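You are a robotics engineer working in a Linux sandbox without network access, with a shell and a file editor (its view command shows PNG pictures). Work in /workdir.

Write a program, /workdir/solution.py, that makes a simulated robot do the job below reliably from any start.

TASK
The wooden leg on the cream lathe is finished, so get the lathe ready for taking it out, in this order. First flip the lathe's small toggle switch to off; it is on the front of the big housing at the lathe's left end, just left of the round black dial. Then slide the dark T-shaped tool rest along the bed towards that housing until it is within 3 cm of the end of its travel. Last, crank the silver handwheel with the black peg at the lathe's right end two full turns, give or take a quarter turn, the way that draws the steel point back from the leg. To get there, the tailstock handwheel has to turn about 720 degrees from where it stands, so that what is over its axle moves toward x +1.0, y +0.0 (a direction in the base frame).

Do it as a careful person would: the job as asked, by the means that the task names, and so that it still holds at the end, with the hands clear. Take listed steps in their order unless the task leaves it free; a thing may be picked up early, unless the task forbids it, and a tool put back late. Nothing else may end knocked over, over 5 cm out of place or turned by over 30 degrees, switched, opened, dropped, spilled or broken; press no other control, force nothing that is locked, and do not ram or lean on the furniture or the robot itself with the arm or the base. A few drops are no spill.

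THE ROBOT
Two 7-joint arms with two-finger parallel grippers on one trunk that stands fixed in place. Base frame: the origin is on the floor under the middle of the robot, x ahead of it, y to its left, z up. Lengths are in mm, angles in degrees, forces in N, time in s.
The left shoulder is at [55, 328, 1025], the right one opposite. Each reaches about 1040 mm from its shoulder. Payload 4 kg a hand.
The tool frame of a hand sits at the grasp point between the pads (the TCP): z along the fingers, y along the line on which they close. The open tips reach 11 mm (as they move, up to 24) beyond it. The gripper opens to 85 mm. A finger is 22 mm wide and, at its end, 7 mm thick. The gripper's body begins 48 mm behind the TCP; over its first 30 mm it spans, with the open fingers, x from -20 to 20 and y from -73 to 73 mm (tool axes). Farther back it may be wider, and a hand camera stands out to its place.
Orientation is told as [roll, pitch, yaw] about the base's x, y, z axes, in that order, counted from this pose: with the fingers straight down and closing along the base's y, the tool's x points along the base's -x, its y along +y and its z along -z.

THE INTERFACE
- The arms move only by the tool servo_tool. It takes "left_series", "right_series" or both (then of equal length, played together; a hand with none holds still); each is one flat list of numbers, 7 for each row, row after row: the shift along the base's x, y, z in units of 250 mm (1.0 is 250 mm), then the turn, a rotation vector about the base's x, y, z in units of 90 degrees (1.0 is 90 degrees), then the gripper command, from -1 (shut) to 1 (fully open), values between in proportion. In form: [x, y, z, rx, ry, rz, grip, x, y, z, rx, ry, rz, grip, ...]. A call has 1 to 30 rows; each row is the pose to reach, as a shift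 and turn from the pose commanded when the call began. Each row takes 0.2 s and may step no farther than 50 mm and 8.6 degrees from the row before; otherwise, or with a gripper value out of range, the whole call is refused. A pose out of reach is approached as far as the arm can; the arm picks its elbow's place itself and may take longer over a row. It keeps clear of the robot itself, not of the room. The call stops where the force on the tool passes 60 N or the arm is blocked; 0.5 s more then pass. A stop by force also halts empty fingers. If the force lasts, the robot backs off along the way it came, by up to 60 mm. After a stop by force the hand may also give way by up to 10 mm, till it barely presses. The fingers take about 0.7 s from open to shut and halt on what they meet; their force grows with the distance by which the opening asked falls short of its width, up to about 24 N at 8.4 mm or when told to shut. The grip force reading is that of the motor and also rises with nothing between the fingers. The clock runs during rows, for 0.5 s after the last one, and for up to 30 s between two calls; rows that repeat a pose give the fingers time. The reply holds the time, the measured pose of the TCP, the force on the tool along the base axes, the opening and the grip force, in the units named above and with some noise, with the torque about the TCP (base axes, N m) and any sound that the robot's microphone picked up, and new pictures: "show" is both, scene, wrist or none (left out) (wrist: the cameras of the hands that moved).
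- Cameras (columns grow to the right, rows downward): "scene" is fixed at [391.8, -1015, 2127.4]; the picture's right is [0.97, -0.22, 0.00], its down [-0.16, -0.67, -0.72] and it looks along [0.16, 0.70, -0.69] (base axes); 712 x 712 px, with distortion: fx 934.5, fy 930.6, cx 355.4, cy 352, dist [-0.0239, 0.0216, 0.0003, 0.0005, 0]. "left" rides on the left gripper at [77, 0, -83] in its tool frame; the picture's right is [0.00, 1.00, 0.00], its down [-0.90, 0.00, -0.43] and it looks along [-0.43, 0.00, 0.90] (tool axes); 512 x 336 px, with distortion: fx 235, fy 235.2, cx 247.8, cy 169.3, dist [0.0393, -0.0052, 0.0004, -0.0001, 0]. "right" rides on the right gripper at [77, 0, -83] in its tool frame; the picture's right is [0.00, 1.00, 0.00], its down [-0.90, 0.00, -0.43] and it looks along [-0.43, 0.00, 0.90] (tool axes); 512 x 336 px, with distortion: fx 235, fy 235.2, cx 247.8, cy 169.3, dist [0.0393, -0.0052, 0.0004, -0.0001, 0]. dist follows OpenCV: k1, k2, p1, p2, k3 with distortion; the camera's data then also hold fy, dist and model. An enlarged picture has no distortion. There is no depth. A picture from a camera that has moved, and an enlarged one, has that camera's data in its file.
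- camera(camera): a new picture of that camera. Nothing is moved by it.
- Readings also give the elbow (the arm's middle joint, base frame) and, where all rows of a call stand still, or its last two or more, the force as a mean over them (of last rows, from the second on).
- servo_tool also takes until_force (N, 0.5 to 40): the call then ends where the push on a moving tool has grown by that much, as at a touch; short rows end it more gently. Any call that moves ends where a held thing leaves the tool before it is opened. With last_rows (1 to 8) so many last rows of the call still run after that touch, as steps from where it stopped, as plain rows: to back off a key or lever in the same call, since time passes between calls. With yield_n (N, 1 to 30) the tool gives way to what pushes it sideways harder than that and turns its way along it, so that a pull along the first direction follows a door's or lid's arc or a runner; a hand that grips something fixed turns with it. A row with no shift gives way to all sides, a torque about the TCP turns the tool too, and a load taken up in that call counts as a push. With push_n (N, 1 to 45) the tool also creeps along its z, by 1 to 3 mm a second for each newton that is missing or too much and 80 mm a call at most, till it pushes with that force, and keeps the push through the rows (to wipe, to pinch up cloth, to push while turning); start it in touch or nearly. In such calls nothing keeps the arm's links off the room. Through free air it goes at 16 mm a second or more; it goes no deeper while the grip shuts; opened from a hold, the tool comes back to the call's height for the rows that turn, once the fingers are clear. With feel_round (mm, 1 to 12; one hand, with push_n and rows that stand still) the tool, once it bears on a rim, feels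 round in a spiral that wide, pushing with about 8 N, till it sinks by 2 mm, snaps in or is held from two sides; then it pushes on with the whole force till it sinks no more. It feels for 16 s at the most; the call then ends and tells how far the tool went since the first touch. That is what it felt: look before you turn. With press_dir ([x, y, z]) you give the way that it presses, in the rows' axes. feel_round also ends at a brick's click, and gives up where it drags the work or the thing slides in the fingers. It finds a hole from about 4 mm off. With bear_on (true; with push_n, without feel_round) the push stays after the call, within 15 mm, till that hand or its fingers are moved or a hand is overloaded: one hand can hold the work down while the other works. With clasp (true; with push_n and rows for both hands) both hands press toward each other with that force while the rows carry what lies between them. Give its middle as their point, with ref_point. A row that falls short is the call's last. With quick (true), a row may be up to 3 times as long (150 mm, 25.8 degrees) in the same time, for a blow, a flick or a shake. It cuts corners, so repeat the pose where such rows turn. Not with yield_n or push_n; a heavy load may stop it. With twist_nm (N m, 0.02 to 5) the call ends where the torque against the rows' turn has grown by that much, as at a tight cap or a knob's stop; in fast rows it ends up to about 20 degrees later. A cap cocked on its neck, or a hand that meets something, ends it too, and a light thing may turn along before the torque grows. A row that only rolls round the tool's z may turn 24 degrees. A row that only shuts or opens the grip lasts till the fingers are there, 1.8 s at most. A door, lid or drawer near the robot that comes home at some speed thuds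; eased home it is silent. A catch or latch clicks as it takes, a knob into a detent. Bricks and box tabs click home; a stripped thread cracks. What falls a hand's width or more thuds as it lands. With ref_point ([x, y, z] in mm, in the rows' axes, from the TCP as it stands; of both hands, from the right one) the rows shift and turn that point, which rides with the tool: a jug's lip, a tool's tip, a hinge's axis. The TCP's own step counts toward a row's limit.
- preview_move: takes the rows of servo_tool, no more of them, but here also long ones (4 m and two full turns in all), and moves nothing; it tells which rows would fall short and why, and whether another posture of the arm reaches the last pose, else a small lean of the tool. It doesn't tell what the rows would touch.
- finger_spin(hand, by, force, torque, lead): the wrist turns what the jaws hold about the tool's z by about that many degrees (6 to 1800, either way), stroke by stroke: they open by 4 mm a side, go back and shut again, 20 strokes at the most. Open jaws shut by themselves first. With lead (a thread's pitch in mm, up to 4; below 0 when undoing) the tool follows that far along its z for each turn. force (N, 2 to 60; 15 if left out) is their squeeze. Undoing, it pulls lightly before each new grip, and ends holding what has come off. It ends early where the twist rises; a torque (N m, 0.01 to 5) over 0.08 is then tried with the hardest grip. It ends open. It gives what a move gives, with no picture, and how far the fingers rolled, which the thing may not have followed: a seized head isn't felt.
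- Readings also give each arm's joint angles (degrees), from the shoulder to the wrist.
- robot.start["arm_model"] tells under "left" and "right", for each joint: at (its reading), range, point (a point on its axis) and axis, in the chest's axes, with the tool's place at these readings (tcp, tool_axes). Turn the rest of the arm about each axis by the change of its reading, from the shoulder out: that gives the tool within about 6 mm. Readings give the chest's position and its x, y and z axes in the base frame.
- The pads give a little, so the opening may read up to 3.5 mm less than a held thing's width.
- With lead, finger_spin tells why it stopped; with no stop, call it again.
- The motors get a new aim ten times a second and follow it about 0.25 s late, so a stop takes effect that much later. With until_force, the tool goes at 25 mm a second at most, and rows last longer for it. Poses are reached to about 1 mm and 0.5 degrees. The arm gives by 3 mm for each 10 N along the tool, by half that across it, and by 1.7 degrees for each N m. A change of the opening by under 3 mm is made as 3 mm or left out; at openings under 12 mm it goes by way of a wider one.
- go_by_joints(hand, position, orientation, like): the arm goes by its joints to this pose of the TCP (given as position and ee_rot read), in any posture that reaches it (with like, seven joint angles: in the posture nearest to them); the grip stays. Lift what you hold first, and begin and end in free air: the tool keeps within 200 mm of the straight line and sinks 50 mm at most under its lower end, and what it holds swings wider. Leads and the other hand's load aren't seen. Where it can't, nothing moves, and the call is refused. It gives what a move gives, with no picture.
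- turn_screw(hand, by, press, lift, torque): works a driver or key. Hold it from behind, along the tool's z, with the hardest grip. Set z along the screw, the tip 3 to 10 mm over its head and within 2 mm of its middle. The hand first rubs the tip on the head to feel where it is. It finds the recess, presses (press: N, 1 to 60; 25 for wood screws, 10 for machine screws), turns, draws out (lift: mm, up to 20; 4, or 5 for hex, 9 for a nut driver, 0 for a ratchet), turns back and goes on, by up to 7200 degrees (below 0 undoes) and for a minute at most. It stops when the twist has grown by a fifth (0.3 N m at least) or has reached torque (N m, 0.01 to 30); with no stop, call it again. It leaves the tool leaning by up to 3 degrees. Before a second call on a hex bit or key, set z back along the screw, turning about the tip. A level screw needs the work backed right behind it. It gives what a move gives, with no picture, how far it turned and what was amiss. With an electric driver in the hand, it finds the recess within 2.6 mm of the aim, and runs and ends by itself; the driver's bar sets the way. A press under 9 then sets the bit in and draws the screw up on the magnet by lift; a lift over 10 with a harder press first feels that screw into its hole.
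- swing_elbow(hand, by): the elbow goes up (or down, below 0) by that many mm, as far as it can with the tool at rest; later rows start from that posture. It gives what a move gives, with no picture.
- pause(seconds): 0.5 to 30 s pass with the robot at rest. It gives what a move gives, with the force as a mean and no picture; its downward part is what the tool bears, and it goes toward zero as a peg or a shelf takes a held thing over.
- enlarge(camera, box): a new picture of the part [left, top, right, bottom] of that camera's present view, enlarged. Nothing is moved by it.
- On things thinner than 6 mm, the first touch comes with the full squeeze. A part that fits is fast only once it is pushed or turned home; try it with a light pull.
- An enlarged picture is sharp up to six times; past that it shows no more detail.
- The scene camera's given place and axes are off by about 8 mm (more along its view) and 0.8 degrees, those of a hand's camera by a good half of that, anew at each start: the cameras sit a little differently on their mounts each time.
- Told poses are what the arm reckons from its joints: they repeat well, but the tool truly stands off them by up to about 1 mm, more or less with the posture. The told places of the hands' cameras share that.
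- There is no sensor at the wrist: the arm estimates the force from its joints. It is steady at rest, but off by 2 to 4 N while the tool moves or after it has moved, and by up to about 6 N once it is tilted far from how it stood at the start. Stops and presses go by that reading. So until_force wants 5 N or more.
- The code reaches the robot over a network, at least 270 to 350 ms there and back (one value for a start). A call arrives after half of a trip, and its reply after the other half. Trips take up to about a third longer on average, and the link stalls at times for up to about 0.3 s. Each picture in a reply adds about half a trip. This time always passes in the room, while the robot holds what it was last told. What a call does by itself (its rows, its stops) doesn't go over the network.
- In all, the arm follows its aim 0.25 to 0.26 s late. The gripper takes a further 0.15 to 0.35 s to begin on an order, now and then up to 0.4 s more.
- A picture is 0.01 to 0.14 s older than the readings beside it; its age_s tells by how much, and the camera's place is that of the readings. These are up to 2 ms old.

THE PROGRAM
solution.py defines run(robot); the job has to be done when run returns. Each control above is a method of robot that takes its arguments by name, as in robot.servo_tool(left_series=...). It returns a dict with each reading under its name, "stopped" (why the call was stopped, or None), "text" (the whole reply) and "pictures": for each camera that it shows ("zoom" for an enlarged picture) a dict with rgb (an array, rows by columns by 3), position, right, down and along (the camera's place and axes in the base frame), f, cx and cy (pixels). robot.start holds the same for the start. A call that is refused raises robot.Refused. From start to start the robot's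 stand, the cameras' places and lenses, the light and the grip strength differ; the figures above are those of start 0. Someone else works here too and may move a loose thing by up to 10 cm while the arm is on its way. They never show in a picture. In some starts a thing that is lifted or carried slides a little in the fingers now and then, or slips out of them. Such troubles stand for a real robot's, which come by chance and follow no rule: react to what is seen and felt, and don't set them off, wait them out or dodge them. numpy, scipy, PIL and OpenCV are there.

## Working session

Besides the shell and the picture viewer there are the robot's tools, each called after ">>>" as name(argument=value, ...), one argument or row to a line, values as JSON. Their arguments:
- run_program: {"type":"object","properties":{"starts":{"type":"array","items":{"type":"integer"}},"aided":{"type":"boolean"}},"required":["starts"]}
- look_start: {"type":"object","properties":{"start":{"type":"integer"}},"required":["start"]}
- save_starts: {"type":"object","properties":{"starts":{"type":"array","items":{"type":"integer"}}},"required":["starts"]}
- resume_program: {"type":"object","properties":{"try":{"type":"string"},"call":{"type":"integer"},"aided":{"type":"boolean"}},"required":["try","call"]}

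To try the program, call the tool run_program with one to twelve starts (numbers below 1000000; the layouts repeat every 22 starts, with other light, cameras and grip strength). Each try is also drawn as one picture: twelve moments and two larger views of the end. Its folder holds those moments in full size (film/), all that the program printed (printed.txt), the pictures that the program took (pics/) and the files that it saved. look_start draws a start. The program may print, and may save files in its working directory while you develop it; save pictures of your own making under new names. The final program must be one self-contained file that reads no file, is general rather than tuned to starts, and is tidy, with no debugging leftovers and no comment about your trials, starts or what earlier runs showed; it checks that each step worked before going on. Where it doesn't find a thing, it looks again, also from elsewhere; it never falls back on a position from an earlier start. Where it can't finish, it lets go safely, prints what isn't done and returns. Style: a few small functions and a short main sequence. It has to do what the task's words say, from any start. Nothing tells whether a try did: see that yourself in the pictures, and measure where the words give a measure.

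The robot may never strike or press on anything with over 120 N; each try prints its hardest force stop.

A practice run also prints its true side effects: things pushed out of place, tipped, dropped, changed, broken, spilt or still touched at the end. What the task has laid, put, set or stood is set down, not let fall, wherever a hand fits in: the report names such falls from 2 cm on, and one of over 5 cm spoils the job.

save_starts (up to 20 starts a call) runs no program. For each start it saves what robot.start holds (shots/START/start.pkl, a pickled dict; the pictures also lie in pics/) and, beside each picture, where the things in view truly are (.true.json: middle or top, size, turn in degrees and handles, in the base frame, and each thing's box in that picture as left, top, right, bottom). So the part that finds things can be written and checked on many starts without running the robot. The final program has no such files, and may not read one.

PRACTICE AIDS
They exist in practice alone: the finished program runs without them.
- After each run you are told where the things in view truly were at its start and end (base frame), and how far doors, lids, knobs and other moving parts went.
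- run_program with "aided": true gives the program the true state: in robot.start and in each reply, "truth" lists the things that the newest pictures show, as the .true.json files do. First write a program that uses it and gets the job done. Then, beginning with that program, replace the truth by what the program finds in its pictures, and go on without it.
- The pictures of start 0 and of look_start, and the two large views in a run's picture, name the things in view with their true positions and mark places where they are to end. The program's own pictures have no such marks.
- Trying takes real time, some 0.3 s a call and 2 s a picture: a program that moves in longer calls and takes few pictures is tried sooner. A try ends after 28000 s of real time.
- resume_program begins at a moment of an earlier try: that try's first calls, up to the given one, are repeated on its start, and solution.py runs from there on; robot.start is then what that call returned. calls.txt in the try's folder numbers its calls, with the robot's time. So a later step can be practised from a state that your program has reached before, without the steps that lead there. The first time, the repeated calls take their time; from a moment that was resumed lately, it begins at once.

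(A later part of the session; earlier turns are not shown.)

```bash
mkdir -p /workdir/dev; cd /workdir/dev; cat > kin.py <<'EOF'
import numpy as np, pickle
from scipy.spatial.transform import Rotation as Rot
from scipy.optimize import least_squares
np.set_printoptions(suppress=True,precision=1,linewidth=200)
S=pickle.load(open('/workdir/shots/0/start.pkl','rb'))
CH=np.array([0,0,1024.8])
def fk(h,q):
    m=S['arm_model'][h]
    R=np.eye(3);t=np.zeros(3);pts=[]
    for a,p,q0,qi in zip(m['axis'],m['point'],m['at'],q):
        a=np.array(a);p=np.array(p)
        pts.append(R@p+t+CH)
        Ri=Rot.from_rotvec(a/np.linalg.norm(a)*np.radians(qi-q0)).as_matrix()
        t=R@(p-Ri@p)+t;R=R@Ri
    return R@np.array(m['tcp'])+t+CH, R@np.array(m['tool_axes']).T, np.array(pts)
def frame(z,x):
    z=np.array(z,float);z/=np.linalg.norm(z);x=np.array(x,float);x-=z*(x@z);x/=np.linalg.norm(x)
    return np.column_stack([x,np.cross(z,x),z])
def ik(h,p,R,q0):
    rg=np.array(S['arm_model'][h]['range'])
    def f(q):
        P,Q,_=fk(h,q)
        return np.r_[P-p,300*Rot.from_matrix(Q@R.T).as_rotvec(),0.01*(q-q0)]
    r=least_squares(f,np.clip(q0,rg[:,0]+1,rg[:,1]-1),bounds=(rg[:,0],rg[:,1]))
    return r.x,np.linalg.norm(r.fun[:6])
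def path(h,poses,q=None):
    q=np.array(S['arm_model'][h]['at']) if q is None else q
    for p,R in poses:
        P,Q,_=fk(h,q); rv=Rot.from_matrix(R@Q.T).as_rotvec(); worst=0
        for s in np.linspace(0,1,13)[1:]:
            q,e=ik(h,P+s*(np.array(p)-P),Rot.from_rotvec(s*rv).as_matrix()@Q,q); worst=max(worst,e)
        pts=fk(h,q)[2]
        print(h,p,'q',q,'err %.1f worst %.1f'%(e,worst),'elbow',pts[3],'wrist',pts[5])
    return q
if __name__=='__main__':
    d=lambda a:np.radians(a)
    def fw(pitch,yaw=0): return [np.cos(d(pitch))*np.cos(d(yaw)),np.cos(d(pitch))*np.sin(d(yaw)),-np.sin(d(pitch))]
    print(fk('left',S['arm_model']['left']['at'])[:2])
    print('camera below')
    path('left',[([480,430,1130],frame(fw(45),[0,0,-1])),([630,460,1020],frame(fw(20),[0,0,-1]))])
    print('camera above')
    for sy in (1,-1):
        path('left',[([420,380,1130],frame([0,0,-1],[0,sy,0])),([450,400,1130],frame([0,0,-1],[1,0,0])),([480,430,1130],frame(fw(45),[0,0,1])),([630,460,1020],frame(fw(20),[0,0,1]))])
    for sy in (1,-1):
        path('right',[([420,-380,1130],frame([0,0,-1],[0,sy,0])),([550,-490,1130],frame(fw(20),[0,sy,0])),([750,-490,1050],frame(fw(0),[0,sy,0])),([750,-490,1050],frame(fw(0,30),[0,sy,0])),([750,-490,1050],frame(fw(0,60),[-sy,sy,0]))])
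EOF
python3 kin.py
```

```text
(array([ 373.3,  336.1, 1129.6]), array([[-1.,  0.,  0.],
       [ 0.,  1., -0.],
       [-0., -0., -1.]]))
camera below
left [480, 430, 1130] q [ -86.8  -15.4  -44.4  116.   -53.4   49.3 -112.8] err 0.0 worst 0.0 elbow [  46.4  214.9 1429.3] wrist [ 261.   430.1 1348.7]
left [630, 460, 1020] q [ -43.5   26.4  -24.   129.6 -155.2   42.2   -1. ] err 0.0 worst 0.0 elbow [ 190.   461.7 1402.6] wrist [ 339.1  459.8 1125.8]
camera above
left [420, 380, 1130] q [-139.5  -14.5 -112.3   82.5  -13.4   91.9  -63.8] err 0.0 worst 0.0 elbow [ 135.   247.4 1430.7] wrist [ 420.   380.2 1439.5]
left [450, 400, 1130] q [-158.4  -15.5 -131.7   77.3  -11.5   92.2   25.2] err 0.0 worst 0.0 elbow [ 163.   272.1 1428.9] wrist [ 450.   400.2 1439.5]
left [480, 430, 1130] q [-150.4   14.4 -132.9  116.    -7.7   31.3   25.7] err 0.0 worst 0.0 elbow [ -34.7  365.4 1433.5] wrist [ 261.2  430.2 1348.9]
left [630, 460, 1020] q [-70.2  44.3 -66.8 128.8  -7.6 -37.7  47. ] err 0.0 worst 0.0 elbow [ 149.2  605.8 1329.9] wrist [ 339.2  460.2 1125.8]
left [420, 380, 1130] q [-144.8  -56.5  -46.2   97.8  -49.2  117.  -175. ] err 79.4 worst 79.4 elbow [ 344.7  120.5 1253.2] wrist [ 352.4  395.4 1405.8]
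left [450, 400, 1130] q [-175.   -59.8   -2.   140.8  -12.7  117.  -175. ] err 302.1 worst 302.1 elbow [ 421.9  292.9 1236.2] wrist [ 113.9  333.6 1285. ]
left [480, 430, 1130] q [-175.   -36.8  -42.3  145.   -49.3  117.  -175. ] err 255.9 worst 255.9 elbow [ 313.8  300.7 1359.2] wrist [  68.2  449.  1230.3]
left [630, 460, 1020] q [ -60.7   33.7  -48.6  129.1 -169.5   37.8 -159.2] err 0.0 worst 123.8 elbow [ 165.6  533.6 1377.6] wrist [ 339.2  459.8 1125.9]
right [420, -380, 1130] q [111.1 -14.3 105.   85.5  13.8  90.7  84.5] err 0.0 worst 0.0 elbow [ 107.7 -416.6 1434. ] wrist [ 420.  -380.1 1439.5]
right [550, -490, 1130] q [138.    2.8 175.  117.  -70.9  31.4 175. ] err 66.1 worst 66.1 elbow [  56.2 -302.3 1445. ] wrist [ 288.9 -470.4 1316.6]
right [750, -490, 1050] q [111.2 -82.6  95.1 115.    2.8 -46.1 169.3] err 0.0 worst 14.4 elbow [ 222.3 -713.6 1085.5] wrist [ 440.5 -490.  1049.8]
right [750, -490, 1050] q [105.1 -90.   87.8  91.2   8.8  13.8 170.9] err 0.0 worst 0.0 elbow [ 180.8 -733.2 1031.4] wrist [ 482.  -644.8 1049.8]
right [750, -490, 1050] q [122.  -91.9  81.1  44.4   9.1  74.2 175. ] err 0.0 worst 0.0 elbow [ 292.1 -681.  1017. ] wrist [ 595.2 -758.  1049.8]
right [420, -380, 1130] q [132.  -61.4  40.6 107.4  49.3 117.  175. ] err 124.1 worst 124.1 elbow [ 310.8 -598.6 1229.8] wrist [ 323.1 -327.4 1388.5]
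right [550, -490, 1130] q [ 68.7 -35.3  78.6 130.5 155.3  13.1 149. ] err 0.0 worst 75.6 elbow [ -16.7 -555.9 1371.6] wrist [ 259.2 -489.9 1236. ]
right [750, -490, 1050] q [111.3 -82.2  91.7 114.8 175.   45.9 175. ] err 13.7 worst 13.7 elbow [ 221.9 -713.3 1088.4] wrist [ 440.7 -488.3 1068.2]
right [750, -490, 1050] q [105.1 -82.3  92.6  91.  175.  -14.1 175. ] err 26.0 worst 26.0 elbow [ 179.8 -728.7 1087.1] wrist [ 482.2 -643.  1078.2]
right [750, -490, 1050] q [122.6 -85.7  94.8  42.  175.  -76.  175. ] err 27.9 worst 27.9 elbow [ 296.1 -676.5 1062.4] wrist [ 599.1 -760.3 1068.5]
```

```bash
cd /workdir/dev; cat > lib.py <<'EOF'
import numpy as np, cv2, pickle
from scipy.spatial.transform import Rotation as Rot
np.set_printoptions(suppress=True,precision=1,linewidth=200)
R0=np.diag([-1.,1,-1])
def unit(v):
    v=np.asarray(v,float); return v/np.linalg.norm(v)
def frame(z,x):
    z=unit(z); x=unit(np.asarray(x,float)-z*(np.asarray(x,float)@z))
    return np.column_stack([x,np.cross(z,x),z])
def fw(pitch,yaw=0):
    p,y=np.radians([pitch,yaw]); return np.array([np.cos(p)*np.cos(y),np.cos(p)*np.sin(y),-np.sin(p)])
UP=np.array([0,0,1.])
class Arm:
    def __init__(s,robot,name):
        s.robot,s.name=robot,name; s.grip=float(np.clip(robot.start[name+'_width']/42.5-1,-1,1)); s.sync(robot.start)
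    def sync(s,r):
        s.last=r
        s.p=np.array(r[s.name+'_position'],float)
        s.R=Rot.from_euler('xyz',r[s.name+'_ee_rot'],degrees=True).as_matrix()@R0
    def rows(s,poses,grip=None,**kw):
        if grip is not None: s.grip=grip
        for i in range(0,len(poses),30):
            ch=poses[i:i+30]; flat=[]
            for p,R in ch:
                flat+=[*((p-s.p)/250),*(Rot.from_matrix(R@s.R.T).as_rotvec()/(np.pi/2)),s.grip]
            r=s.robot.servo_tool(**{s.name+'_series':[float(v) for v in flat]},**kw)
            s.last=r
            if r['stopped']:
                s.sync(r); break
            s.p,s.R=np.array(ch[-1][0],float),ch[-1][1]
        return r
    def go(s,p=None,R=None,step=35,grip=None,hold=0,**kw):
        p=s.p if p is None else np.array(p,float); R=s.R if R is None else R
        rv=Rot.from_matrix(R@s.R.T).as_rotvec()
        n=int(max(1,np.ceil(np.linalg.norm(p-s.p)/step),np.ceil(np.degrees(np.linalg.norm(rv))/8)))
        poses=[(s.p+(p-s.p)*k/n,Rot.from_rotvec(rv*k/n).as_matrix()@s.R) for k in range(1,n+1)]
        return s.rows(poses+[poses[-1]]*hold,grip,**kw)
    def tell(s,tag=''):
        r=s.last;n=s.name
        print(tag,n,'t',r['time'],'pos',r[n+'_position'],'cmd',s.p,'F',r[n+'_wrist_force'],'M',r[n+'_moment'],'w',r[n+'_width'],'q',r[n+'_joint angles'],'stop',r['stopped'])
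def keep(tag,pic):
    pickle.dump(pic,open(tag+'.pkl','wb'))
EOF
cat > explore1.py <<'EOF'
def run(robot):
    L,Rr=Arm(robot,'left'),Arm(robot,'right')
    L.go([400,400,1150],frame([0,0,-1],[0,1,0])); L.tell()
    L.go([430,400,1150],frame(fw(60),[1,0,1])); L.tell()
    L.go([450,400,1130],frame(fw(15),UP)); L.tell()
    keep('L1',robot.camera(camera='left')['pictures']['left'])
    L.go([560,450,1010],frame(fw(5),UP)); L.tell()
    keep('L2',robot.camera(camera='left')['pictures']['left'])
    keep('L2z',robot.enlarge(camera='left',box=[170,80,330,220])['pictures']['zoom'])
    Rr.go([400,-350,1150],frame([0,0,-1],[0,-1,0])); Rr.tell()
    Rr.go([430,-350,1150],frame(fw(60),[1,0,1])); Rr.tell()
    Rr.go([450,-300,1130],frame(fw(15),UP)); Rr.tell()
    keep('R1',robot.camera(camera='right')['pictures']['right'])
    Rr.go([560,-120,1030],frame(fw(10),UP)); Rr.tell()
    keep('R2',robot.camera(camera='right')['pictures']['right'])
    Rr.go([600,-470,1030],frame(fw(0),UP)); Rr.tell()
    keep('R3',robot.camera(camera='right')['pictures']['right'])
    keep('R3z',robot.enlarge(camera='right',box=[170,50,330,190])['pictures']['zoom'])
    Rr.go([650,-600,1050],frame(fw(0,45),UP)); Rr.tell()
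    keep('R4',robot.camera(camera='right')['pictures']['right'])
    r=robot.enlarge(camera='right',box=[170,50,330,190]); print(r['text'],{k:v for k,v in r['pictures']['zoom'].items() if k!='rgb'},r['pictures']['zoom']['rgb'].shape)
    keep('R4z',r['pictures']['zoom'])
EOF
cat lib.py explore1.py > ../solution.py
```

```text
(no output)
```

>>> run_program(
  starts=[0],
  aided=true,
)

```text
start 0: the program ran to its end; ended at 30 s after 19 calls; force stops 0; side effects: none; picture: runs/004_start0/film.png
truly, at the start (base frame, mm): lathe switch middle [643.0, 460.0, 1009.0], turned to 50.0 degrees (shut 0.0, open 50.0); tool rest middle [702.0, -100.0, 950.0], slid to 0.0 (shut 0.0, open 300.0); tailstock handwheel middle [750.0, -454.0, 1052.0], turned to -0.0 degrees (shut -1080.0, open 60.0); lathe speed dial middle [654.0, 390.0, 1000.0], turned to 0.0 degrees (shut 0.0, open 180.0); tailstock centre middle [750.0, -305.0, 1050.0], slid to -0.0 (shut -9.0, open 0.0)
truly, at the end (base frame, mm): lathe switch middle [643.0, 460.0, 1009.0], turned to 50.0 degrees (shut 0.0, open 50.0); tool rest middle [702.0, -100.0, 950.0], slid to 0.0 (shut 0.0, open 300.0); tailstock handwheel middle [750.0, -454.0, 1052.0], turned to -0.0 degrees (shut -1080.0, open 60.0); abrasive block middle [570.0, -620.0, 815.0], turned 0.0 degrees; lathe speed dial middle [654.0, 390.0, 1000.0], turned to 0.0 degrees (shut 0.0, open 180.0); tailstock centre middle [750.0, -305.0, 1050.0], slid to -0.0 (shut -9.0, open 0.0)
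truly, parts that move: lathe switch turns from 0 (shut) to 50 (open) degrees: 50 at the start, 50 to 50 on the way, 50 at the end; tool rest slides from 0 (shut) to 300 (open) mm: 0 at the start, 0 to 0 on the way, 0 at the end; tailstock handwheel turns from -1080 (shut) to 60 (open) degrees: -0 at the start, -0 to -0 on the way, -0 at the end; lathe speed dial turns from 0 (shut) to 180 (open) degrees: 0 at the start, 0 to 0 on the way, 0 at the end; tailstock centre slides from -9 (shut) to 0 (open) mm: -0 at the start, -0 to -0 on the way, -0 at the end; turned leg turns from 0 (shut) to 360 (open) degrees: 97983.8 at the start, 97983.8 to 99153.8 on the way, 99153.8 at the end
 left t 3.2 pos [400.4, 400.2, 1150.2] cmd [ 400.  400. 1150.] F [0.3, -1.2, 0.4] M [0.3, 0.04, -0.03] w 85.3 q [-140.1, -11.9, -110.8, 81.0, -11.2, 95.0, -61.9] stop None
 left t 6.5 pos [430.0, 400.0, 1149.6] cmd [ 430.  400. 1150.] F [-0.7, -1.7, -1.2] M [0.33, -0.21, 0.04] w 85.3 q [-114.4, 25.5, -126.6, 104.2, 28.4, 62.7, -16.3] stop None
 left t 9.2 pos [448.4, 399.8, 1131.9] cmd [ 450.  400. 1130.] F [-1.1, -0.6, -0.7] M [0.19, -0.53, -0.09] w 85.3 q [-166.5, 22.2, -141.6, 144.9, 53.9, -20.3, -31.0] stop None
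 left t 10.9 pos [450.5, 400.9, 1129.7] cmd [ 560.  450. 1010.] F [-1.5, -0.2, 0.2] M [-0.01, -0.34, -0.09] w 85.3 q [-162.7, 22.2, -138.9, 144.9, 49.2, -19.9, -26.1] stop None
 right t 14.7 pos [389.2, -344.1, 1140.8] cmd [ 400. -350. 1150.] F [1.3, -1.3, 1.0] M [0.1, 0.22, -0.18] w 85.3 q [125.5, -49.7, 54.4, 88.3, 44.4, 117.5, 175.2] stop None
 right t 15.8 pos [389.1, -343.1, 1141.1] cmd [ 430. -350. 1150.] F [1.3, -0.5, 0.9] M [0.08, 0.22, -0.1] w 85.3 q [125.4, -49.5, 54.1, 88.7, 44.5, 117.3, 175.3] stop None
 right t 17.9 pos [408.2, -293.0, 1120.6] cmd [ 450. -300. 1130.] F [0.0, -0.6, -0.7] M [0.02, 0.04, 0.08] w 85.3 q [113.2, -46.6, 32.2, 127.8, 67.9, 91.4, 148.7] stop None
 right t 20.8 pos [519.0, -113.0, 1020.2] cmd [ 560. -120. 1030.] F [-0.2, -0.2, -0.3] M [0.06, 0.11, 0.02] w 85.3 q [163.7, -35.6, 95.0, 124.0, 95.4, 73.0, 120.2] stop None
 right t 24.6 pos [558.5, -463.8, 1020.5] cmd [ 600. -470. 1030.] F [1.3, 0.2, -2.4] M [0.1, -0.12, -0.12] w 85.3 q [91.4, -58.3, 79.2, 135.3, 122.7, 44.3, 153.3] stop None
 right t 28.9 pos [608.2, -593.6, 1041.1] cmd [ 650. -600. 1050.] F [0.9, -1.1, -2.5] M [0.44, 0.1, 0.08] w 85.3 q [102.9, -52.2, 130.6, 72.4, 154.4, -66.4, 152.5] stop None
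2.40 times; it has an f, cx and cy of its own {'position': array([ 586.2, -703.9, 1043.8]), 'right': array([-0.7,  0.1, -0.7]), 'down': array([-0.6,  0.4,  0.7]), 'along': array([ 0.4,  0.9, -0.2]), 'f': 563.6, 'cx': 250.6, 'cy': 283.1, 'age_s': 0.037} (333, 512, 3)
```

```bash
cd /workdir/runs/004_start0; ls . pics; cat calls.txt | cut -c1-250
```

```text
.:
L1.pkl
L2.pkl
L2z.pkl
R1.pkl
R2.pkl
R3.pkl
R3z.pkl
R4.pkl
R4z.pkl
calls.txt
film
film.png
pics
printed.txt
solution.py

pics:
000_left.json
000_left.png
000_right.json
000_right.png
000_scene.json
000_scene.png
005_left.json
005_left.png
007_left.json
007_left.png
008_zoom.json
008_zoom.png
014_right.json
014_right.png
016_right.json
016_right.png
019_right.json
019_right.png
020_zoom.json
020_zoom.png
022_right.json
022_right.png
023_zoom.json
023_zoom.png
1 3.2 s servo_tool
2 6.5 s servo_tool
3 9.2 s servo_tool
4 9.6 s camera
5 10.9 s servo_tool
6 11.3 s camera
7 11.9 s enlarge
8 14.7 s servo_tool
9 15.8 s servo_tool
10 17.9 s servo_tool
11 18.3 s camera
12 20.8 s servo_tool
13 21.2 s camera
14 24.6 s servo_tool
15 25.0 s camera
16 25.6 s enlarge
17 28.9 s servo_tool
18 29.3 s camera
19 29.8 s enlarge
```

View /workdir/runs/004_start0/film.png

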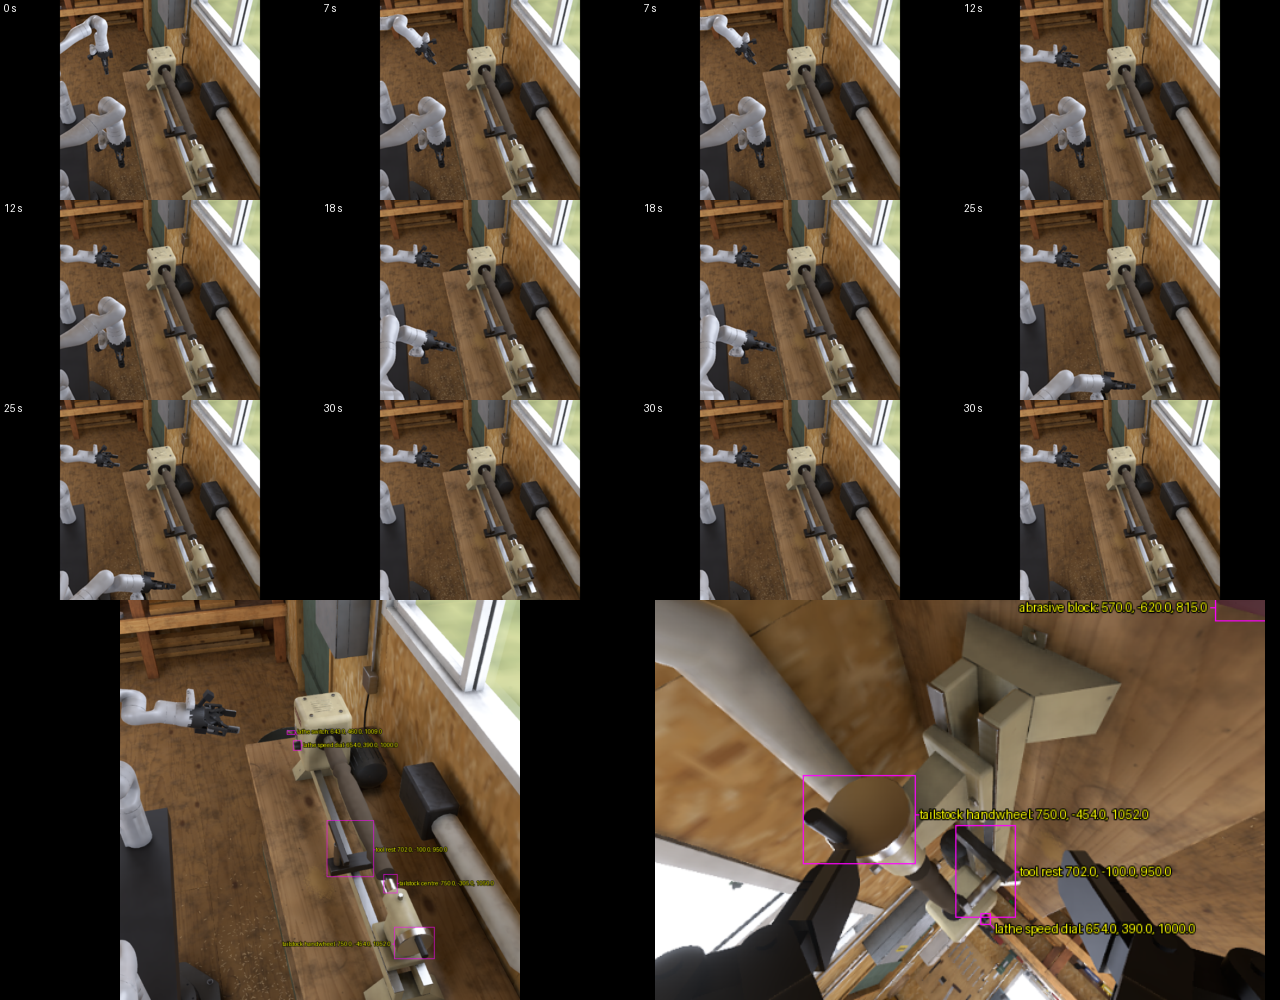

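```bash
cd /workdir/dev; python3 - <<'EOF'
s=open('lib.py').read()
s=s.replace("""            if r['stopped']:
                s.sync(r); break
""","""            if r['stopped'] or np.linalg.norm(np.array(r[s.name+'_position'])-ch[-1][0])>8:
                print('SHORT',r['text'].split('\\n')[0:3]); s.sync(r); break
""")
open('lib.py','w').write(s)
EOF
cat > explore1.py <<'EOF'
def run(robot):
    L,Rr=Arm(robot,'left'),Arm(robot,'right')
    L.go([400,400,1150],frame([0,0,-1],[0,1,0])); L.tell()
    L.go([430,400,1150],frame([0,0,-1],[1,0,0])); L.tell()
    L.go([500,400,1130],frame(fw(25),UP)); L.tell()
    keep('L1',robot.camera(camera='left')['pictures']['left'])
    L.go([570,450,1010],frame(fw(10),UP)); L.tell()
    keep('L2',robot.camera(camera='left')['pictures']['left'])
    keep('L2z',robot.enlarge(camera='left',box=[150,50,350,200])['pictures']['zoom'])
    Rr.go([400,-350,1150],frame([0,0,-1],[0,1,0])); Rr.tell()
    Rr.go([430,-350,1150],frame([0,0,-1],[1,0,0])); Rr.tell()
    Rr.go([500,-300,1130],frame(fw(25),UP)); Rr.tell()
    keep('R1',robot.camera(camera='right')['pictures']['right'])
    Rr.go([560,-120,1030],frame(fw(20),UP)); Rr.tell()
    keep('R2',robot.camera(camera='right')['pictures']['right'])
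    Rr.go([600,-470,1030],frame(fw(0),UP)); Rr.tell()
    keep('R3',robot.camera(camera='right')['pictures']['right'])
    keep('R3z',robot.enlarge(camera='right',box=[150,20,350,170])['pictures']['zoom'])
    Rr.go([650,-600,1050],frame(fw(0,45),UP)); Rr.tell()
    keep('R4',robot.camera(camera='right')['pictures']['right'])
    r=robot.enlarge(camera='right',box=[150,20,350,170])
    keep('R4z',r['pictures']['zoom'])
    Rr.go([650,-500,1070],frame(fw(0,0),[0,-1,0])); Rr.tell()
    keep('R5',robot.camera(camera='right')['pictures']['right'])
    print(Rr.last['text'])
EOF
cat lib.py explore1.py > ../solution.py
cat > sheet.py <<'EOF'
import sys,pickle,numpy as np
from PIL import Image,ImageDraw
def sheet(files,out,cols=3,scale=1):
    ims=[]
    for f in files:
        im=Image.fromarray(pickle.load(open(f,'rb'))['rgb']) if f.endswith('pkl') else Image.open(f).convert('RGB')
        im=im.resize((int(im.width*scale),int(im.height*scale)),Image.LANCZOS); ImageDraw.Draw(im).text((3,3),'/'.join(f.split('/')[-3:]),fill=(0,255,0)); ims.append(im)
    w=max(i.width for i in ims);h=max(i.height for i in ims)
    W=Image.new('RGB',(w*cols,h*((len(ims)+cols-1)//cols)))
    for i,im in enumerate(ims): W.paste(im,(i%cols*w,i//cols*h))
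    W.save(out)
if __name__=='__main__':
    sheet(sys.argv[4:],sys.argv[1],int(sys.argv[2]),float(sys.argv[3]))
EOF
```

```text
(no output)
```

>>> run_program(
  starts=[0],
  aided=true,
)

```text
start 0: the program ran to its end; ended at 39 s after 21 calls; force stops 0; side effects: none; picture: runs/005_start0/film.png
truly, at the start (base frame, mm): lathe switch middle [643.0, 460.0, 1009.0], turned to 50.0 degrees (shut 0.0, open 50.0); tool rest middle [702.0, -100.0, 950.0], slid to 0.0 (shut 0.0, open 300.0); tailstock handwheel middle [750.0, -454.0, 1052.0], turned to -0.0 degrees (shut -1080.0, open 60.0); lathe speed dial middle [654.0, 390.0, 1000.0], turned to 0.0 degrees (shut 0.0, open 180.0); tailstock centre middle [750.0, -305.0, 1050.0], slid to -0.0 (shut -9.0, open 0.0)
truly, at the end (base frame, mm): lathe switch middle [643.0, 460.0, 1009.0], turned to 50.0 degrees (shut 0.0, open 50.0); tool rest middle [702.0, -100.0, 950.0], slid to 0.0 (shut 0.0, open 300.0); tailstock handwheel middle [750.0, -454.0, 1052.0], turned to -0.0 degrees (shut -1080.0, open 60.0); lathe speed dial middle [654.0, 390.0, 1000.0], turned to 0.0 degrees (shut 0.0, open 180.0); tailstock centre middle [750.0, -305.0, 1050.0], slid to -0.0 (shut -9.0, open 0.0); turned leg middle [750.0, 30.0, 1050.0], turned to 151563.8 degrees (shut 0.0, open 360.0)
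truly, parts that move: lathe switch turns from 0 (shut) to 50 (open) degrees: 50 at the start, 50 to 50 on the way, 50 at the end; tool rest slides from 0 (shut) to 300 (open) mm: 0 at the start, 0 to 0 on the way, 0 at the end; tailstock handwheel turns from -1080 (shut) to 60 (open) degrees: -0 at the start, -0 to -0 on the way, -0 at the end; lathe speed dial turns from 0 (shut) to 180 (open) degrees: 0 at the start, 0 to 0 on the way, 0 at the end; tailstock centre slides from -9 (shut) to 0 (open) mm: -0 at the start, -0 to -0 on the way, -0 at the end; turned leg turns from 0 (shut) to 360 (open) degrees: 110914 at the start, 110914 to 151564 on the way, 151564 at the end
85.3 q [-69.2, 49.5, -56.5, 144.1, 13.7, -63.5, 38.2] stop None
 right t 16.8 pos [399.8, -349.3, 1150.2] cmd [ 400. -350. 1150.] F [1.5, 0.7, -1.0] M [-0.09, 0.23, -0.09] w 85.3 q [106.7, -8.8, 101.2, 85.1, 8.8, 93.4, 84.9] stop None
 right t 20.0 pos [429.8, -350.4, 1150.6] cmd [ 430. -350. 1150.] F [-0.3, 0.3, 0.2] M [-0.07, -0.04, -0.08] w 85.3 q [126.9, -11.1, 121.3, 80.5, 9.5, 93.6, -4.4] stop None
 right t 25.1 pos [499.8, -299.6, 1130.0] cmd [ 500. -300. 1130.] F [1.2, 0.0, -1.7] M [0.17, -0.08, -0.13] w 85.3 q [94.1, -33.5, 49.1, 138.4, 101.2, 55.7, -101.3] stop None
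 right t 29.0 pos [560.4, -120.7, 1030.8] cmd [ 560. -120. 1030.] F [0.7, 1.3, -1.4] M [0.08, 0.0, -0.3] w 85.3 q [174.9, -38.2, 113.5, 133.1, 122.8, 83.1, -136.6] stop None
SHORT ['time: 33.3', 'left_position: [570.3, 450.1, 1009.7]', 'left_ee_rot: [-0.3, 79.9, 179.6]']
 right t 33.3 pos [572.5, -227.4, 1030.7] cmd [ 572.5 -227.4 1030.7] F [0.1, 1.5, -2.6] M [0.09, -0.27, -0.39] w 85.3 q [174.4, -26.9, 146.2, 144.9, 151.0, 71.6, -160.9] stop None
SHORT ['time: 35.6', 'left_position: [570.3, 450.1, 1009.7]', 'left_ee_rot: [-0.3, 79.9, 179.6]']
 right t 35.6 pos [572.1, -228.6, 1031.0] cmd [ 572.1 -228.6 1031. ] F [0.9, 1.4, -2.7] M [0.08, -0.24, -0.35] w 85.3 q [175.2, -26.4, 147.6, 145.0, 151.5, 71.2, -161.6] stop None
SHORT ['time: 37.8', 'left_position: [570.3, 450.1, 1009.6]', 'left_ee_rot: [-0.3, 79.9, 179.6]']
 right t 37.8 pos [574.3, -233.4, 1033.8] cmd [ 574.3 -233.4 1033.8] F [-0.2, 2.7, -2.2] M [0.01, -0.16, -0.54] w 85.3 q [175.4, -25.6, 149.5, 144.9, 152.9, 70.2, -163.9] stop None
time: 37.8
left_position: [570.3, 450.1, 1009.6]
left_ee_rot: [-0.3, 79.9, 179.6]
left_wrist_force: [-2.2, -0.1, -1.0]
left_moment: [0.19, -0.48, -0.03]
left_width: 85.3
left_gripper_force: 0.0
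left_joint angles: [-69.3, 49.3, -56.5, 144.0, 13.4, -63.4, 38.0]
left_elbow: [163.9, 627.8, 1303.0]
right_position: [574.3, -233.4, 1033.8]
right_ee_rot: [-5.9, 76.1, 173.8]
right_wrist_force: [-0.2, 2.7, -2.2]
right_moment: [0.01, -0.16, -0.54]
right_width: 85.3
right_gripper_force: 0.2
right_joint angles: [175.4, -25.6, 149.5, 144.9, 152.9, 70.2, -163.9]
right_elbow: [240.1, -327.1, 1406.0]
right hand out of reach, approached as far as the arm can: row 1 (row 1: joint 1, 4 at its end (1 is at the shoulder); short by 19.0 mm and 6.0 degrees)
right joints allow a turn about the tool's z of: [20.0, -340.0]
chest position: [-0.2, 0.1, 1024.8]
chest axes: [[1.0, 0.0, 0.0], [0.0, 1.0, 0.0], [0.0, 0.0, 1.0]]
```

```bash
cd /workdir/runs/005_start0; python3 ../../dev/sheet.py /workdir/pics/a.png 3 1.3 L1.pkl L2.pkl L2z.pkl R1.pkl R2.pkl R3.pkl; head -6 printed.txt
```

```text
 left t 3.2 pos [399.7, 399.7, 1150.4] cmd [ 400.  400. 1150.] F [0.3, -2.1, 0.2] M [0.43, 0.05, -0.03] w 85.3 q [-139.9, -11.5, -111.2, 81.1, -10.8, 94.8, -62.4] stop None
 left t 6.5 pos [429.5, 400.1, 1149.6] cmd [ 430.  400. 1150.] F [0.2, -2.3, 0.0] M [0.38, 0.05, -0.02] w 85.3 q [-154.3, -13.1, -127.4, 77.0, -10.4, 94.9, 25.4] stop None
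 left t 9.3 pos [499.8, 400.1, 1129.8] cmd [ 500.  400. 1130.] F [-2.1, 1.4, -0.9] M [0.08, -0.6, -0.24] w 85.3 q [-136.7, 19.6, -126.6, 134.6, 6.5, -6.1, 11.5] stop None
 left t 12.2 pos [569.8, 449.1, 1009.7] cmd [ 570.  450. 1010.] F [1.2, -2.0, -0.2] M [0.29, -0.26, 0.28] w 85.3 q [-69.2, 49.5, -56.5, 144.1, 13.7, -63.5, 38.2] stop None
 right t 16.8 pos [399.8, -349.3, 1150.2] cmd [ 400. -350. 1150.] F [1.5, 0.7, -1.0] M [-0.09, 0.23, -0.09] w 85.3 q [106.7, -8.8, 101.2, 85.1, 8.8, 93.4, 84.9] stop None
 right t 20.0 pos [429.8, -350.4, 1150.6] cmd [ 430. -350. 1150.] F [-0.3, 0.3, 0.2] M [-0.07, -0.04, -0.08] w 85.3 q [126.9, -11.1, 121.3, 80.5, 9.5, 93.6, -4.4] stop None
```

View /workdir/pics/a.png

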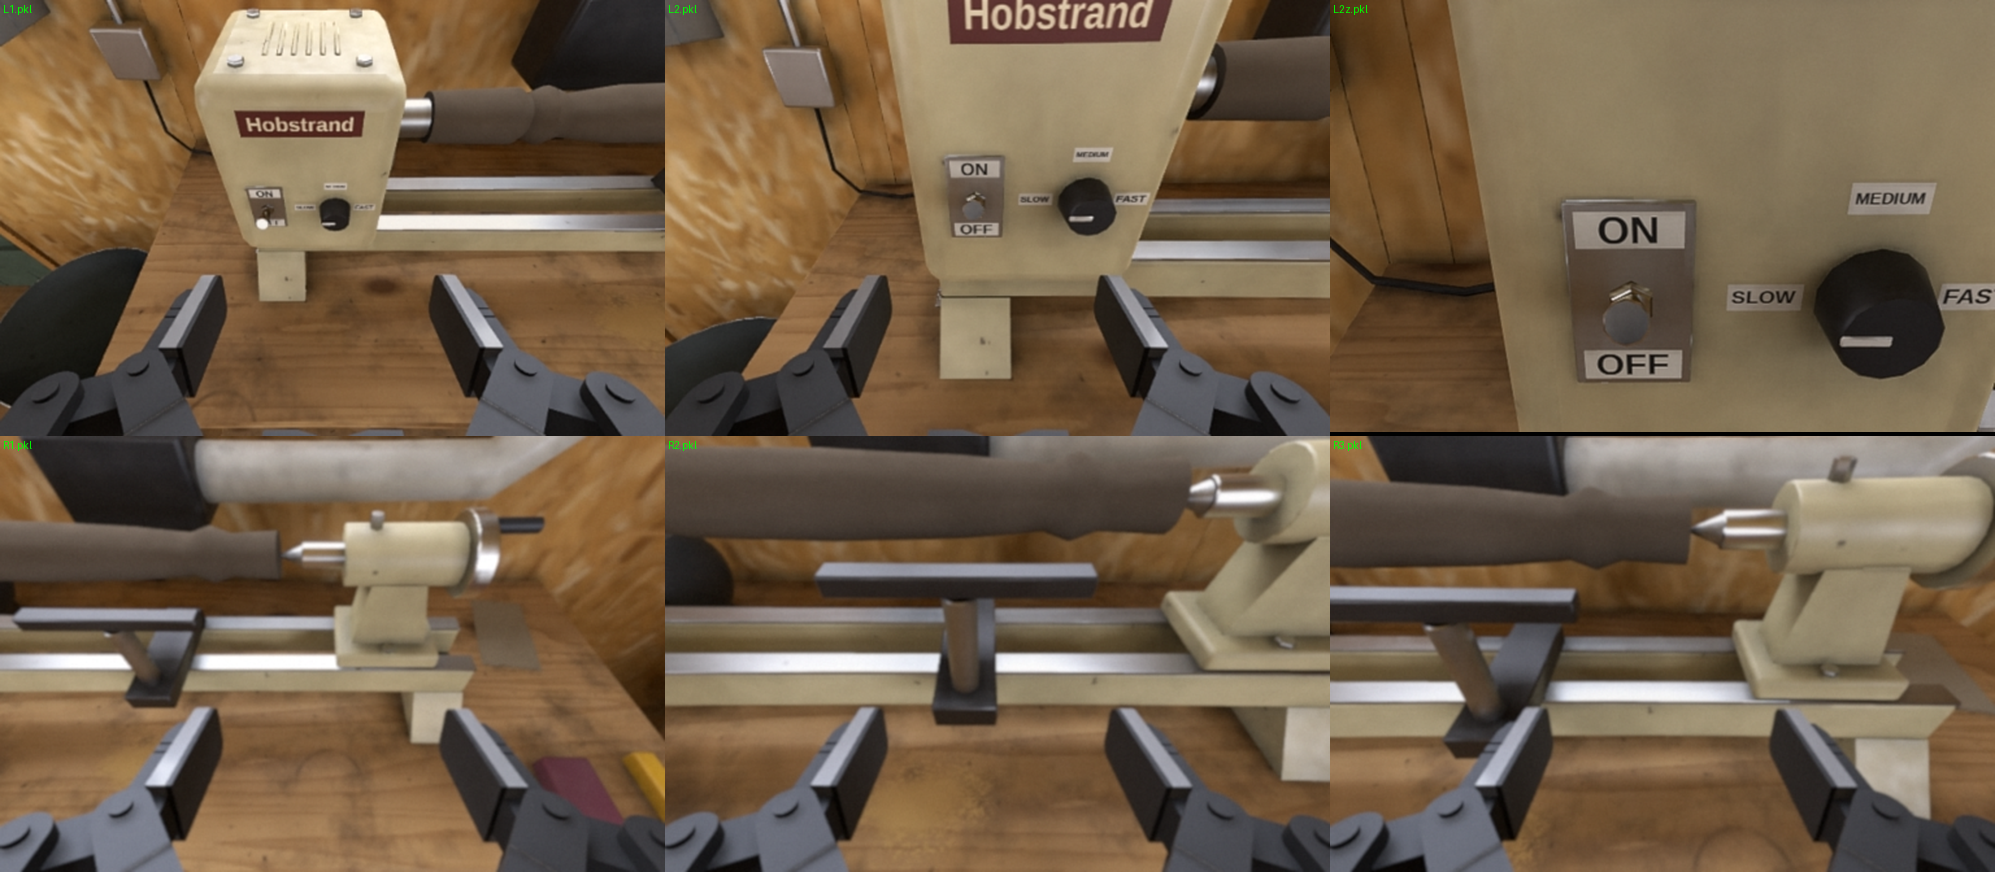

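```bash
cd /workdir/dev; cat > post.py <<'EOF'
from kin import *
d=np.radians
def fw(pitch,yaw=0): return np.array([np.cos(d(pitch))*np.cos(d(yaw)),np.cos(d(pitch))*np.sin(d(yaw)),-np.sin(d(pitch))])
UP=[0,0,1]
def selfmotion(h,p,R,n=60):
    rng=np.random.default_rng(0); rg=np.array(S['arm_model'][h]['range']); out=[]
    sg=1 if h=='right' else -1
    for i in range(n):
        q0=np.array([sg*rng.uniform(20,130),rng.uniform(-80,80),sg*rng.uniform(-20,120),110,rng.uniform(-90,90),-40,rng.uniform(-90,90)])
        q,e=ik(h,np.array(p,float),R,q0)
        if e<.5 and q[5]<0: out.append((fk(h,q)[2][3],q))
    out.sort(key=lambda t:t[0][1])
    for e,q in out[::3]: print('   elbow',e,'q',q)
print('L survey'); selfmotion('left',[520,480,1100],frame(fw(20),UP))
print('L rest0'); selfmotion('left',[660,-100,975],frame(fw(15,-20),UP))
print('L rest1'); selfmotion('left',[660,300,975],frame(fw(15,-20),UP))
print('R survey'); selfmotion('right',[520,-480,1100],frame(fw(20),UP))
print('R crank'); selfmotion('right',[750,-490,1050],frame(fw(0,25),[0,-1,0]))
EOF
python3 post.py
```

```text
L survey
   elbow [ 133.8  289.5 1437.3] q [-160.5  -10.6 -106.2  135.    71.2  -58.6  -46.4]
   elbow [  70.7  350.8 1444.9] q [-49.3   3.2  -7.8 136.2  63.5 -43.9 -38. ]
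   elbow [  69.4  352.3 1444.8] q [-53.8   3.4 -12.5 136.1  63.4 -43.6 -37.8]
   elbow [  65.1  357.4 1444.6] q [-67.    4.1 -26.3 135.8  63.  -42.5 -37. ]
   elbow [  63.4  359.5 1444.5] q [-71.2   4.4 -30.8 135.6  62.9 -42.  -36.6]
   elbow [  59.9  363.9 1444.2] q [-78.6   5.1 -38.8 135.5  62.6 -41.1 -35.9]
   elbow [  56.6  368.  1443.8] q [-84.1   5.7 -44.8 135.3  62.2 -40.3 -35.2]
   elbow [  51.1  375.3 1443.1] q [-91.3   6.9 -52.8 135.2  61.5 -38.8 -33.9]
   elbow [  42.7  386.7 1441.4] q [-98.5   8.8 -61.5 135.1  60.2 -36.6 -31.7]
   elbow [  40.9  389.3 1441. ] q [-99.6   9.2 -63.  135.1  59.8 -36.1 -31.2]
   elbow [  11.9  436.5 1429.1] q [-109.1   16.9  -79.   134.9   50.9  -27.8  -19.6]
   elbow [   4.8  450.4 1424.3] q [-109.9   19.1  -81.7  134.9   47.   -25.6  -15. ]
   elbow [ -19.2  511.3 1396.3] q [-110.2   28.9  -90.6  135.    20.1  -18.7   14.8]
   elbow [ -22.2  521.9 1390.3] q [-109.9   30.5  -91.8  135.    13.6  -18.2   21.7]
   elbow [ -25.8  537.4 1380.8] q [-109.4   33.1  -93.6  135.     3.4  -17.8   32.6]
   elbow [ -30.2  564.3 1362.7] q [-108.2   37.4  -96.7  135.   -14.2  -18.7   51.5]
   elbow [ -31.1  574.8 1354.9] q [-107.6   39.2  -97.9  135.   -20.6  -19.6   58.3]
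   elbow [ -31.3  605.3 1329.8] q [-105.8   44.4 -101.3  135.1  -35.9  -23.4   75.2]
   elbow [ -27.8  632.7 1303.8] q [-103.7   49.3 -104.6  135.1  -45.9  -28.2   86.7]
L rest0
   elbow [  85.1  -75.3 1135.7] q [ -95.4  -73.9 -100.7  102.9   20.4  -34.   -87.7]
   elbow [  96.8  -60.  1179.2] q [ -97.4  -67.7 -108.8  102.9   12.1  -31.9  -72.2]
   elbow [ 110.8  -43.2 1213. ] q [-100.   -62.7 -116.1  103.     4.1  -31.2  -58.2]
   elbow [ 114.   -39.6 1219.1] q [-100.6  -61.7 -117.6  103.1    2.5  -31.1  -55.5]
   elbow [ 118.8  -34.1 1228. ] q [-101.5  -60.4 -119.8  103.1    0.2  -31.2  -51.4]
   elbow [ 125.8  -26.2 1239.5] q [-102.9  -58.6 -123.   103.1   -3.   -31.4  -46. ]
   elbow [ 132.5  -18.8 1249.2] q [-104.2  -57.1 -125.8  103.2   -5.7  -31.7  -41.2]
   elbow [ 153.2    3.6 1274. ] q [-108.7  -53.1 -134.5  103.4  -12.8  -33.3  -28.1]
   elbow [ 166.7   18.  1286.6] q [-111.8  -51.  -140.   103.5  -16.6  -34.6  -20.8]
   elbow [ 189.3   41.4 1302.9] q [-117.2  -48.2 -149.2  103.7  -21.6  -37.1  -10.3]
   elbow [ 199.8   52.2 1308.7] q [-119.9  -47.2 -153.5  103.8  -23.4  -38.4   -6. ]
   elbow [ 205.4   58.  1311.4] q [-121.4  -46.7 -155.8  103.9  -24.3  -39.1   -3.8]
   elbow [ 254.   106.9 1324.1] q [ 50.   44.5   6.7 104.6 -33.1 -45.5  12.7]
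   elbow [ 372.  218. 1284.] q [ 20.9  52.5 -39.3 103.4 -35.1 -63.5  43.9]
   elbow [ 403.3  245.6 1253. ] q [ 15.1  57.8 -50.7 103.2 -33.4 -69.   52.4]
   elbow [ 409.2  250.7 1245.8] q [ 14.1  59.  -52.9 103.2 -32.9 -70.   54.1]
   elbow [ 441.   277.  1195.4] q [  9.3  66.9 -65.2 103.  -29.5 -76.4  64.6]
   elbow [ 462.3  292.7 1142.7] q [  6.7  74.6 -75.3 102.9 -25.6 -81.6  74.2]
L rest1
   elbow [ 386.5  112.6 1177.7] q [-148.2  -67.9 -100.9  127.9   34.3 -103.7  -62.6]
   elbow [ 371.6  150.9 1244.1] q [-152.4  -57.8 -112.6  128.    38.8  -95.7  -50.6]
   elbow [ 366.1  166.8 1263.4] q [-154.4  -54.7 -116.9  128.    39.9  -93.   -46.8]
   elbow [ 356.1  198.5 1293.7] q [-158.8  -49.6 -125.1  128.2   41.4  -88.   -40.3]
   elbow [ 346.2  232.1 1317.7] q [-164.2  -45.3 -134.   128.3   42.3  -83.2  -34.2]
   elbow [ 311.3  366.4 1360.2] q [ -7.   37.    8.  129.6  37.  -66.6 -12.5]
   elbow [ 303.4  401.2 1360.5] q [-15.1  37.1  -2.8 129.3  35.5 -62.7  -6.7]
   elbow [ 291.   460.  1351.6] q [-28.1  39.3 -20.6 128.8  31.8 -56.6   4. ]
   elbow [ 286.  485. 1344.] q [-33.2  41.  -27.7 128.6  29.7 -54.2   9.1]
   elbow [ 280.7  513.3 1332.5] q [-38.4  43.5 -35.4 128.4  26.9 -51.6  15.4]
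   elbow [ 277.8  530.  1324.2] q [-41.2  45.2 -39.8 128.4  25.  -50.1  19.4]
   elbow [ 276.6  536.8 1320.3] q [-42.3  45.9 -41.5 128.3  24.1 -49.5  21.1]
   elbow [ 275.   546.4 1314.6] q [-43.8  47.1 -43.9 128.3  22.8 -48.7  23.6]
   elbow [ 272.8  559.7 1305.9] q [-45.8  48.7 -47.2 128.2  20.9 -47.7  27.3]
   elbow [ 270.6  574.1 1295.2] q [-47.8  50.7 -50.8 128.1  18.6 -46.6  31.6]
   elbow [ 267.   599.3 1273.2] q [-51.   54.5 -56.9 128.1  13.9 -45.   39.8]
   elbow [ 264.8  616.9 1254.7] q [-53.1  57.6 -61.2 128.   10.1 -44.2  46.3]
   elbow [ 261.   661.5 1188.5] q [-57.3  67.9 -73.1 127.9  -2.7 -43.6  67.4]
   elbow [ 260.8  674.7 1158.9] q [-58.3  72.3 -77.5 127.9  -7.8 -44.4  75.9]
R survey
   elbow [  61.2 -736.2 1134.9] q [ 89.1 -75.5  52.6 137.9 -67.8 -63.8 115.3]
   elbow [ -22.  -653.4 1281.3] q [ 74.1 -53.2  69.3 138.1 -53.2 -32.7  93.6]
   elbow [ -31.5 -600.9 1333.7] q [ 69.3 -43.6  75.1 138.1 -35.1 -22.7  73.1]
   elbow [ -31.4 -582.4 1349. ] q [ 67.9 -40.4  76.9 138.2 -25.8 -20.3  63. ]
   elbow [ -28.4 -552.5 1371. ] q [ 65.8 -35.5  79.7 138.2  -7.3 -18.1  43.4]
   elbow [ -26.  -538.8 1380. ] q [ 64.9 -33.3  81.  138.2   2.  -17.9  33.6]
   elbow [ -24.6 -532.5 1384. ] q [ 64.5 -32.2  81.6 138.1   6.2 -17.9  29.1]
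   elbow [ -19.8 -513.9 1395. ] q [ 63.4 -29.3  83.3 138.1  18.2 -18.6  16.4]
   elbow [ -14.1 -495.9 1404.5] q [ 62.4 -26.4  84.9 138.1  28.5 -20.    5.5]
   elbow [  -3.8 -469.5 1416.8] q [ 61.2 -22.2  87.5 138.1  40.5 -23.   -7.5]
   elbow [   6.6 -447.3 1425.6] q [ 60.3 -18.6  89.8 138.1  48.2 -26.1 -16. ]
   elbow [   8.1 -444.3 1426.6] q [ 60.2 -18.1  90.1 138.1  49.1 -26.6 -17. ]
   elbow [  24.6 -414.8 1435.6] q [ 59.8 -13.4  93.9 138.1  56.4 -31.5 -25.4]
   elbow [  44.3 -385.1 1441.9] q [ 61.2  -8.5  99.7 138.1  61.8 -37.  -31.9]
   elbow [  66.6 -356.4 1445. ] q [ 72.1  -3.9 115.3 138.   66.1 -42.8 -37. ]
   elbow [  78.5 -342.2 1445. ] q [-17.6   2.5  25.4 137.2  64.6 -45.8 -39.3]
   elbow [  86.1 -334.  1444.9] q [  8.6   2.7  53.5 137.8  66.  -47.6 -40.4]
   elbow [  91.  -328.9 1444.6] q [ 18.8   3.3  64.7 138.   66.8 -48.8 -41.1]
   elbow [ 111.7 -308.8 1442.1] q [ 33.6   6.6  83.5 138.1  69.1 -53.6 -43.9]
R crank
   elbow [ 187.4 -708.5 1157.9] q [ 106.6  -72.4  110.2   96.5   95.2  -22.6 -110. ]
   elbow [ 196.9 -692.6 1189.3] q [ 108.5  -67.8  116.9   96.4   90.8  -29.2 -109.9]
   elbow [ 211.8 -668.6 1223.8] q [ 111.8  -62.5  125.8   96.3   86.4  -37.3 -110.9]
   elbow [ 314.2 -517.2 1303.1] q [ -35.4   48.6    0.2   94.9   65.5  -73.1 -122.8]
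   elbow [ 344.4 -475.1 1299. ] q [ -26.    49.1   15.3   95.4   60.2  -81.5 -127.2]
   elbow [ 375.8 -432.2 1283.6] q [ -16.9   51.6   30.5   95.8   54.1  -90.  -132.8]
   elbow [ 395.7 -405.6 1267.1] q [ -11.6   54.3   40.    96.    49.5  -95.3 -137. ]
   elbow [ 447.2 -368.4  863.8] q [  -3.4  111.8  127.9   96.4  -34.8 -105.3  140.9]
```

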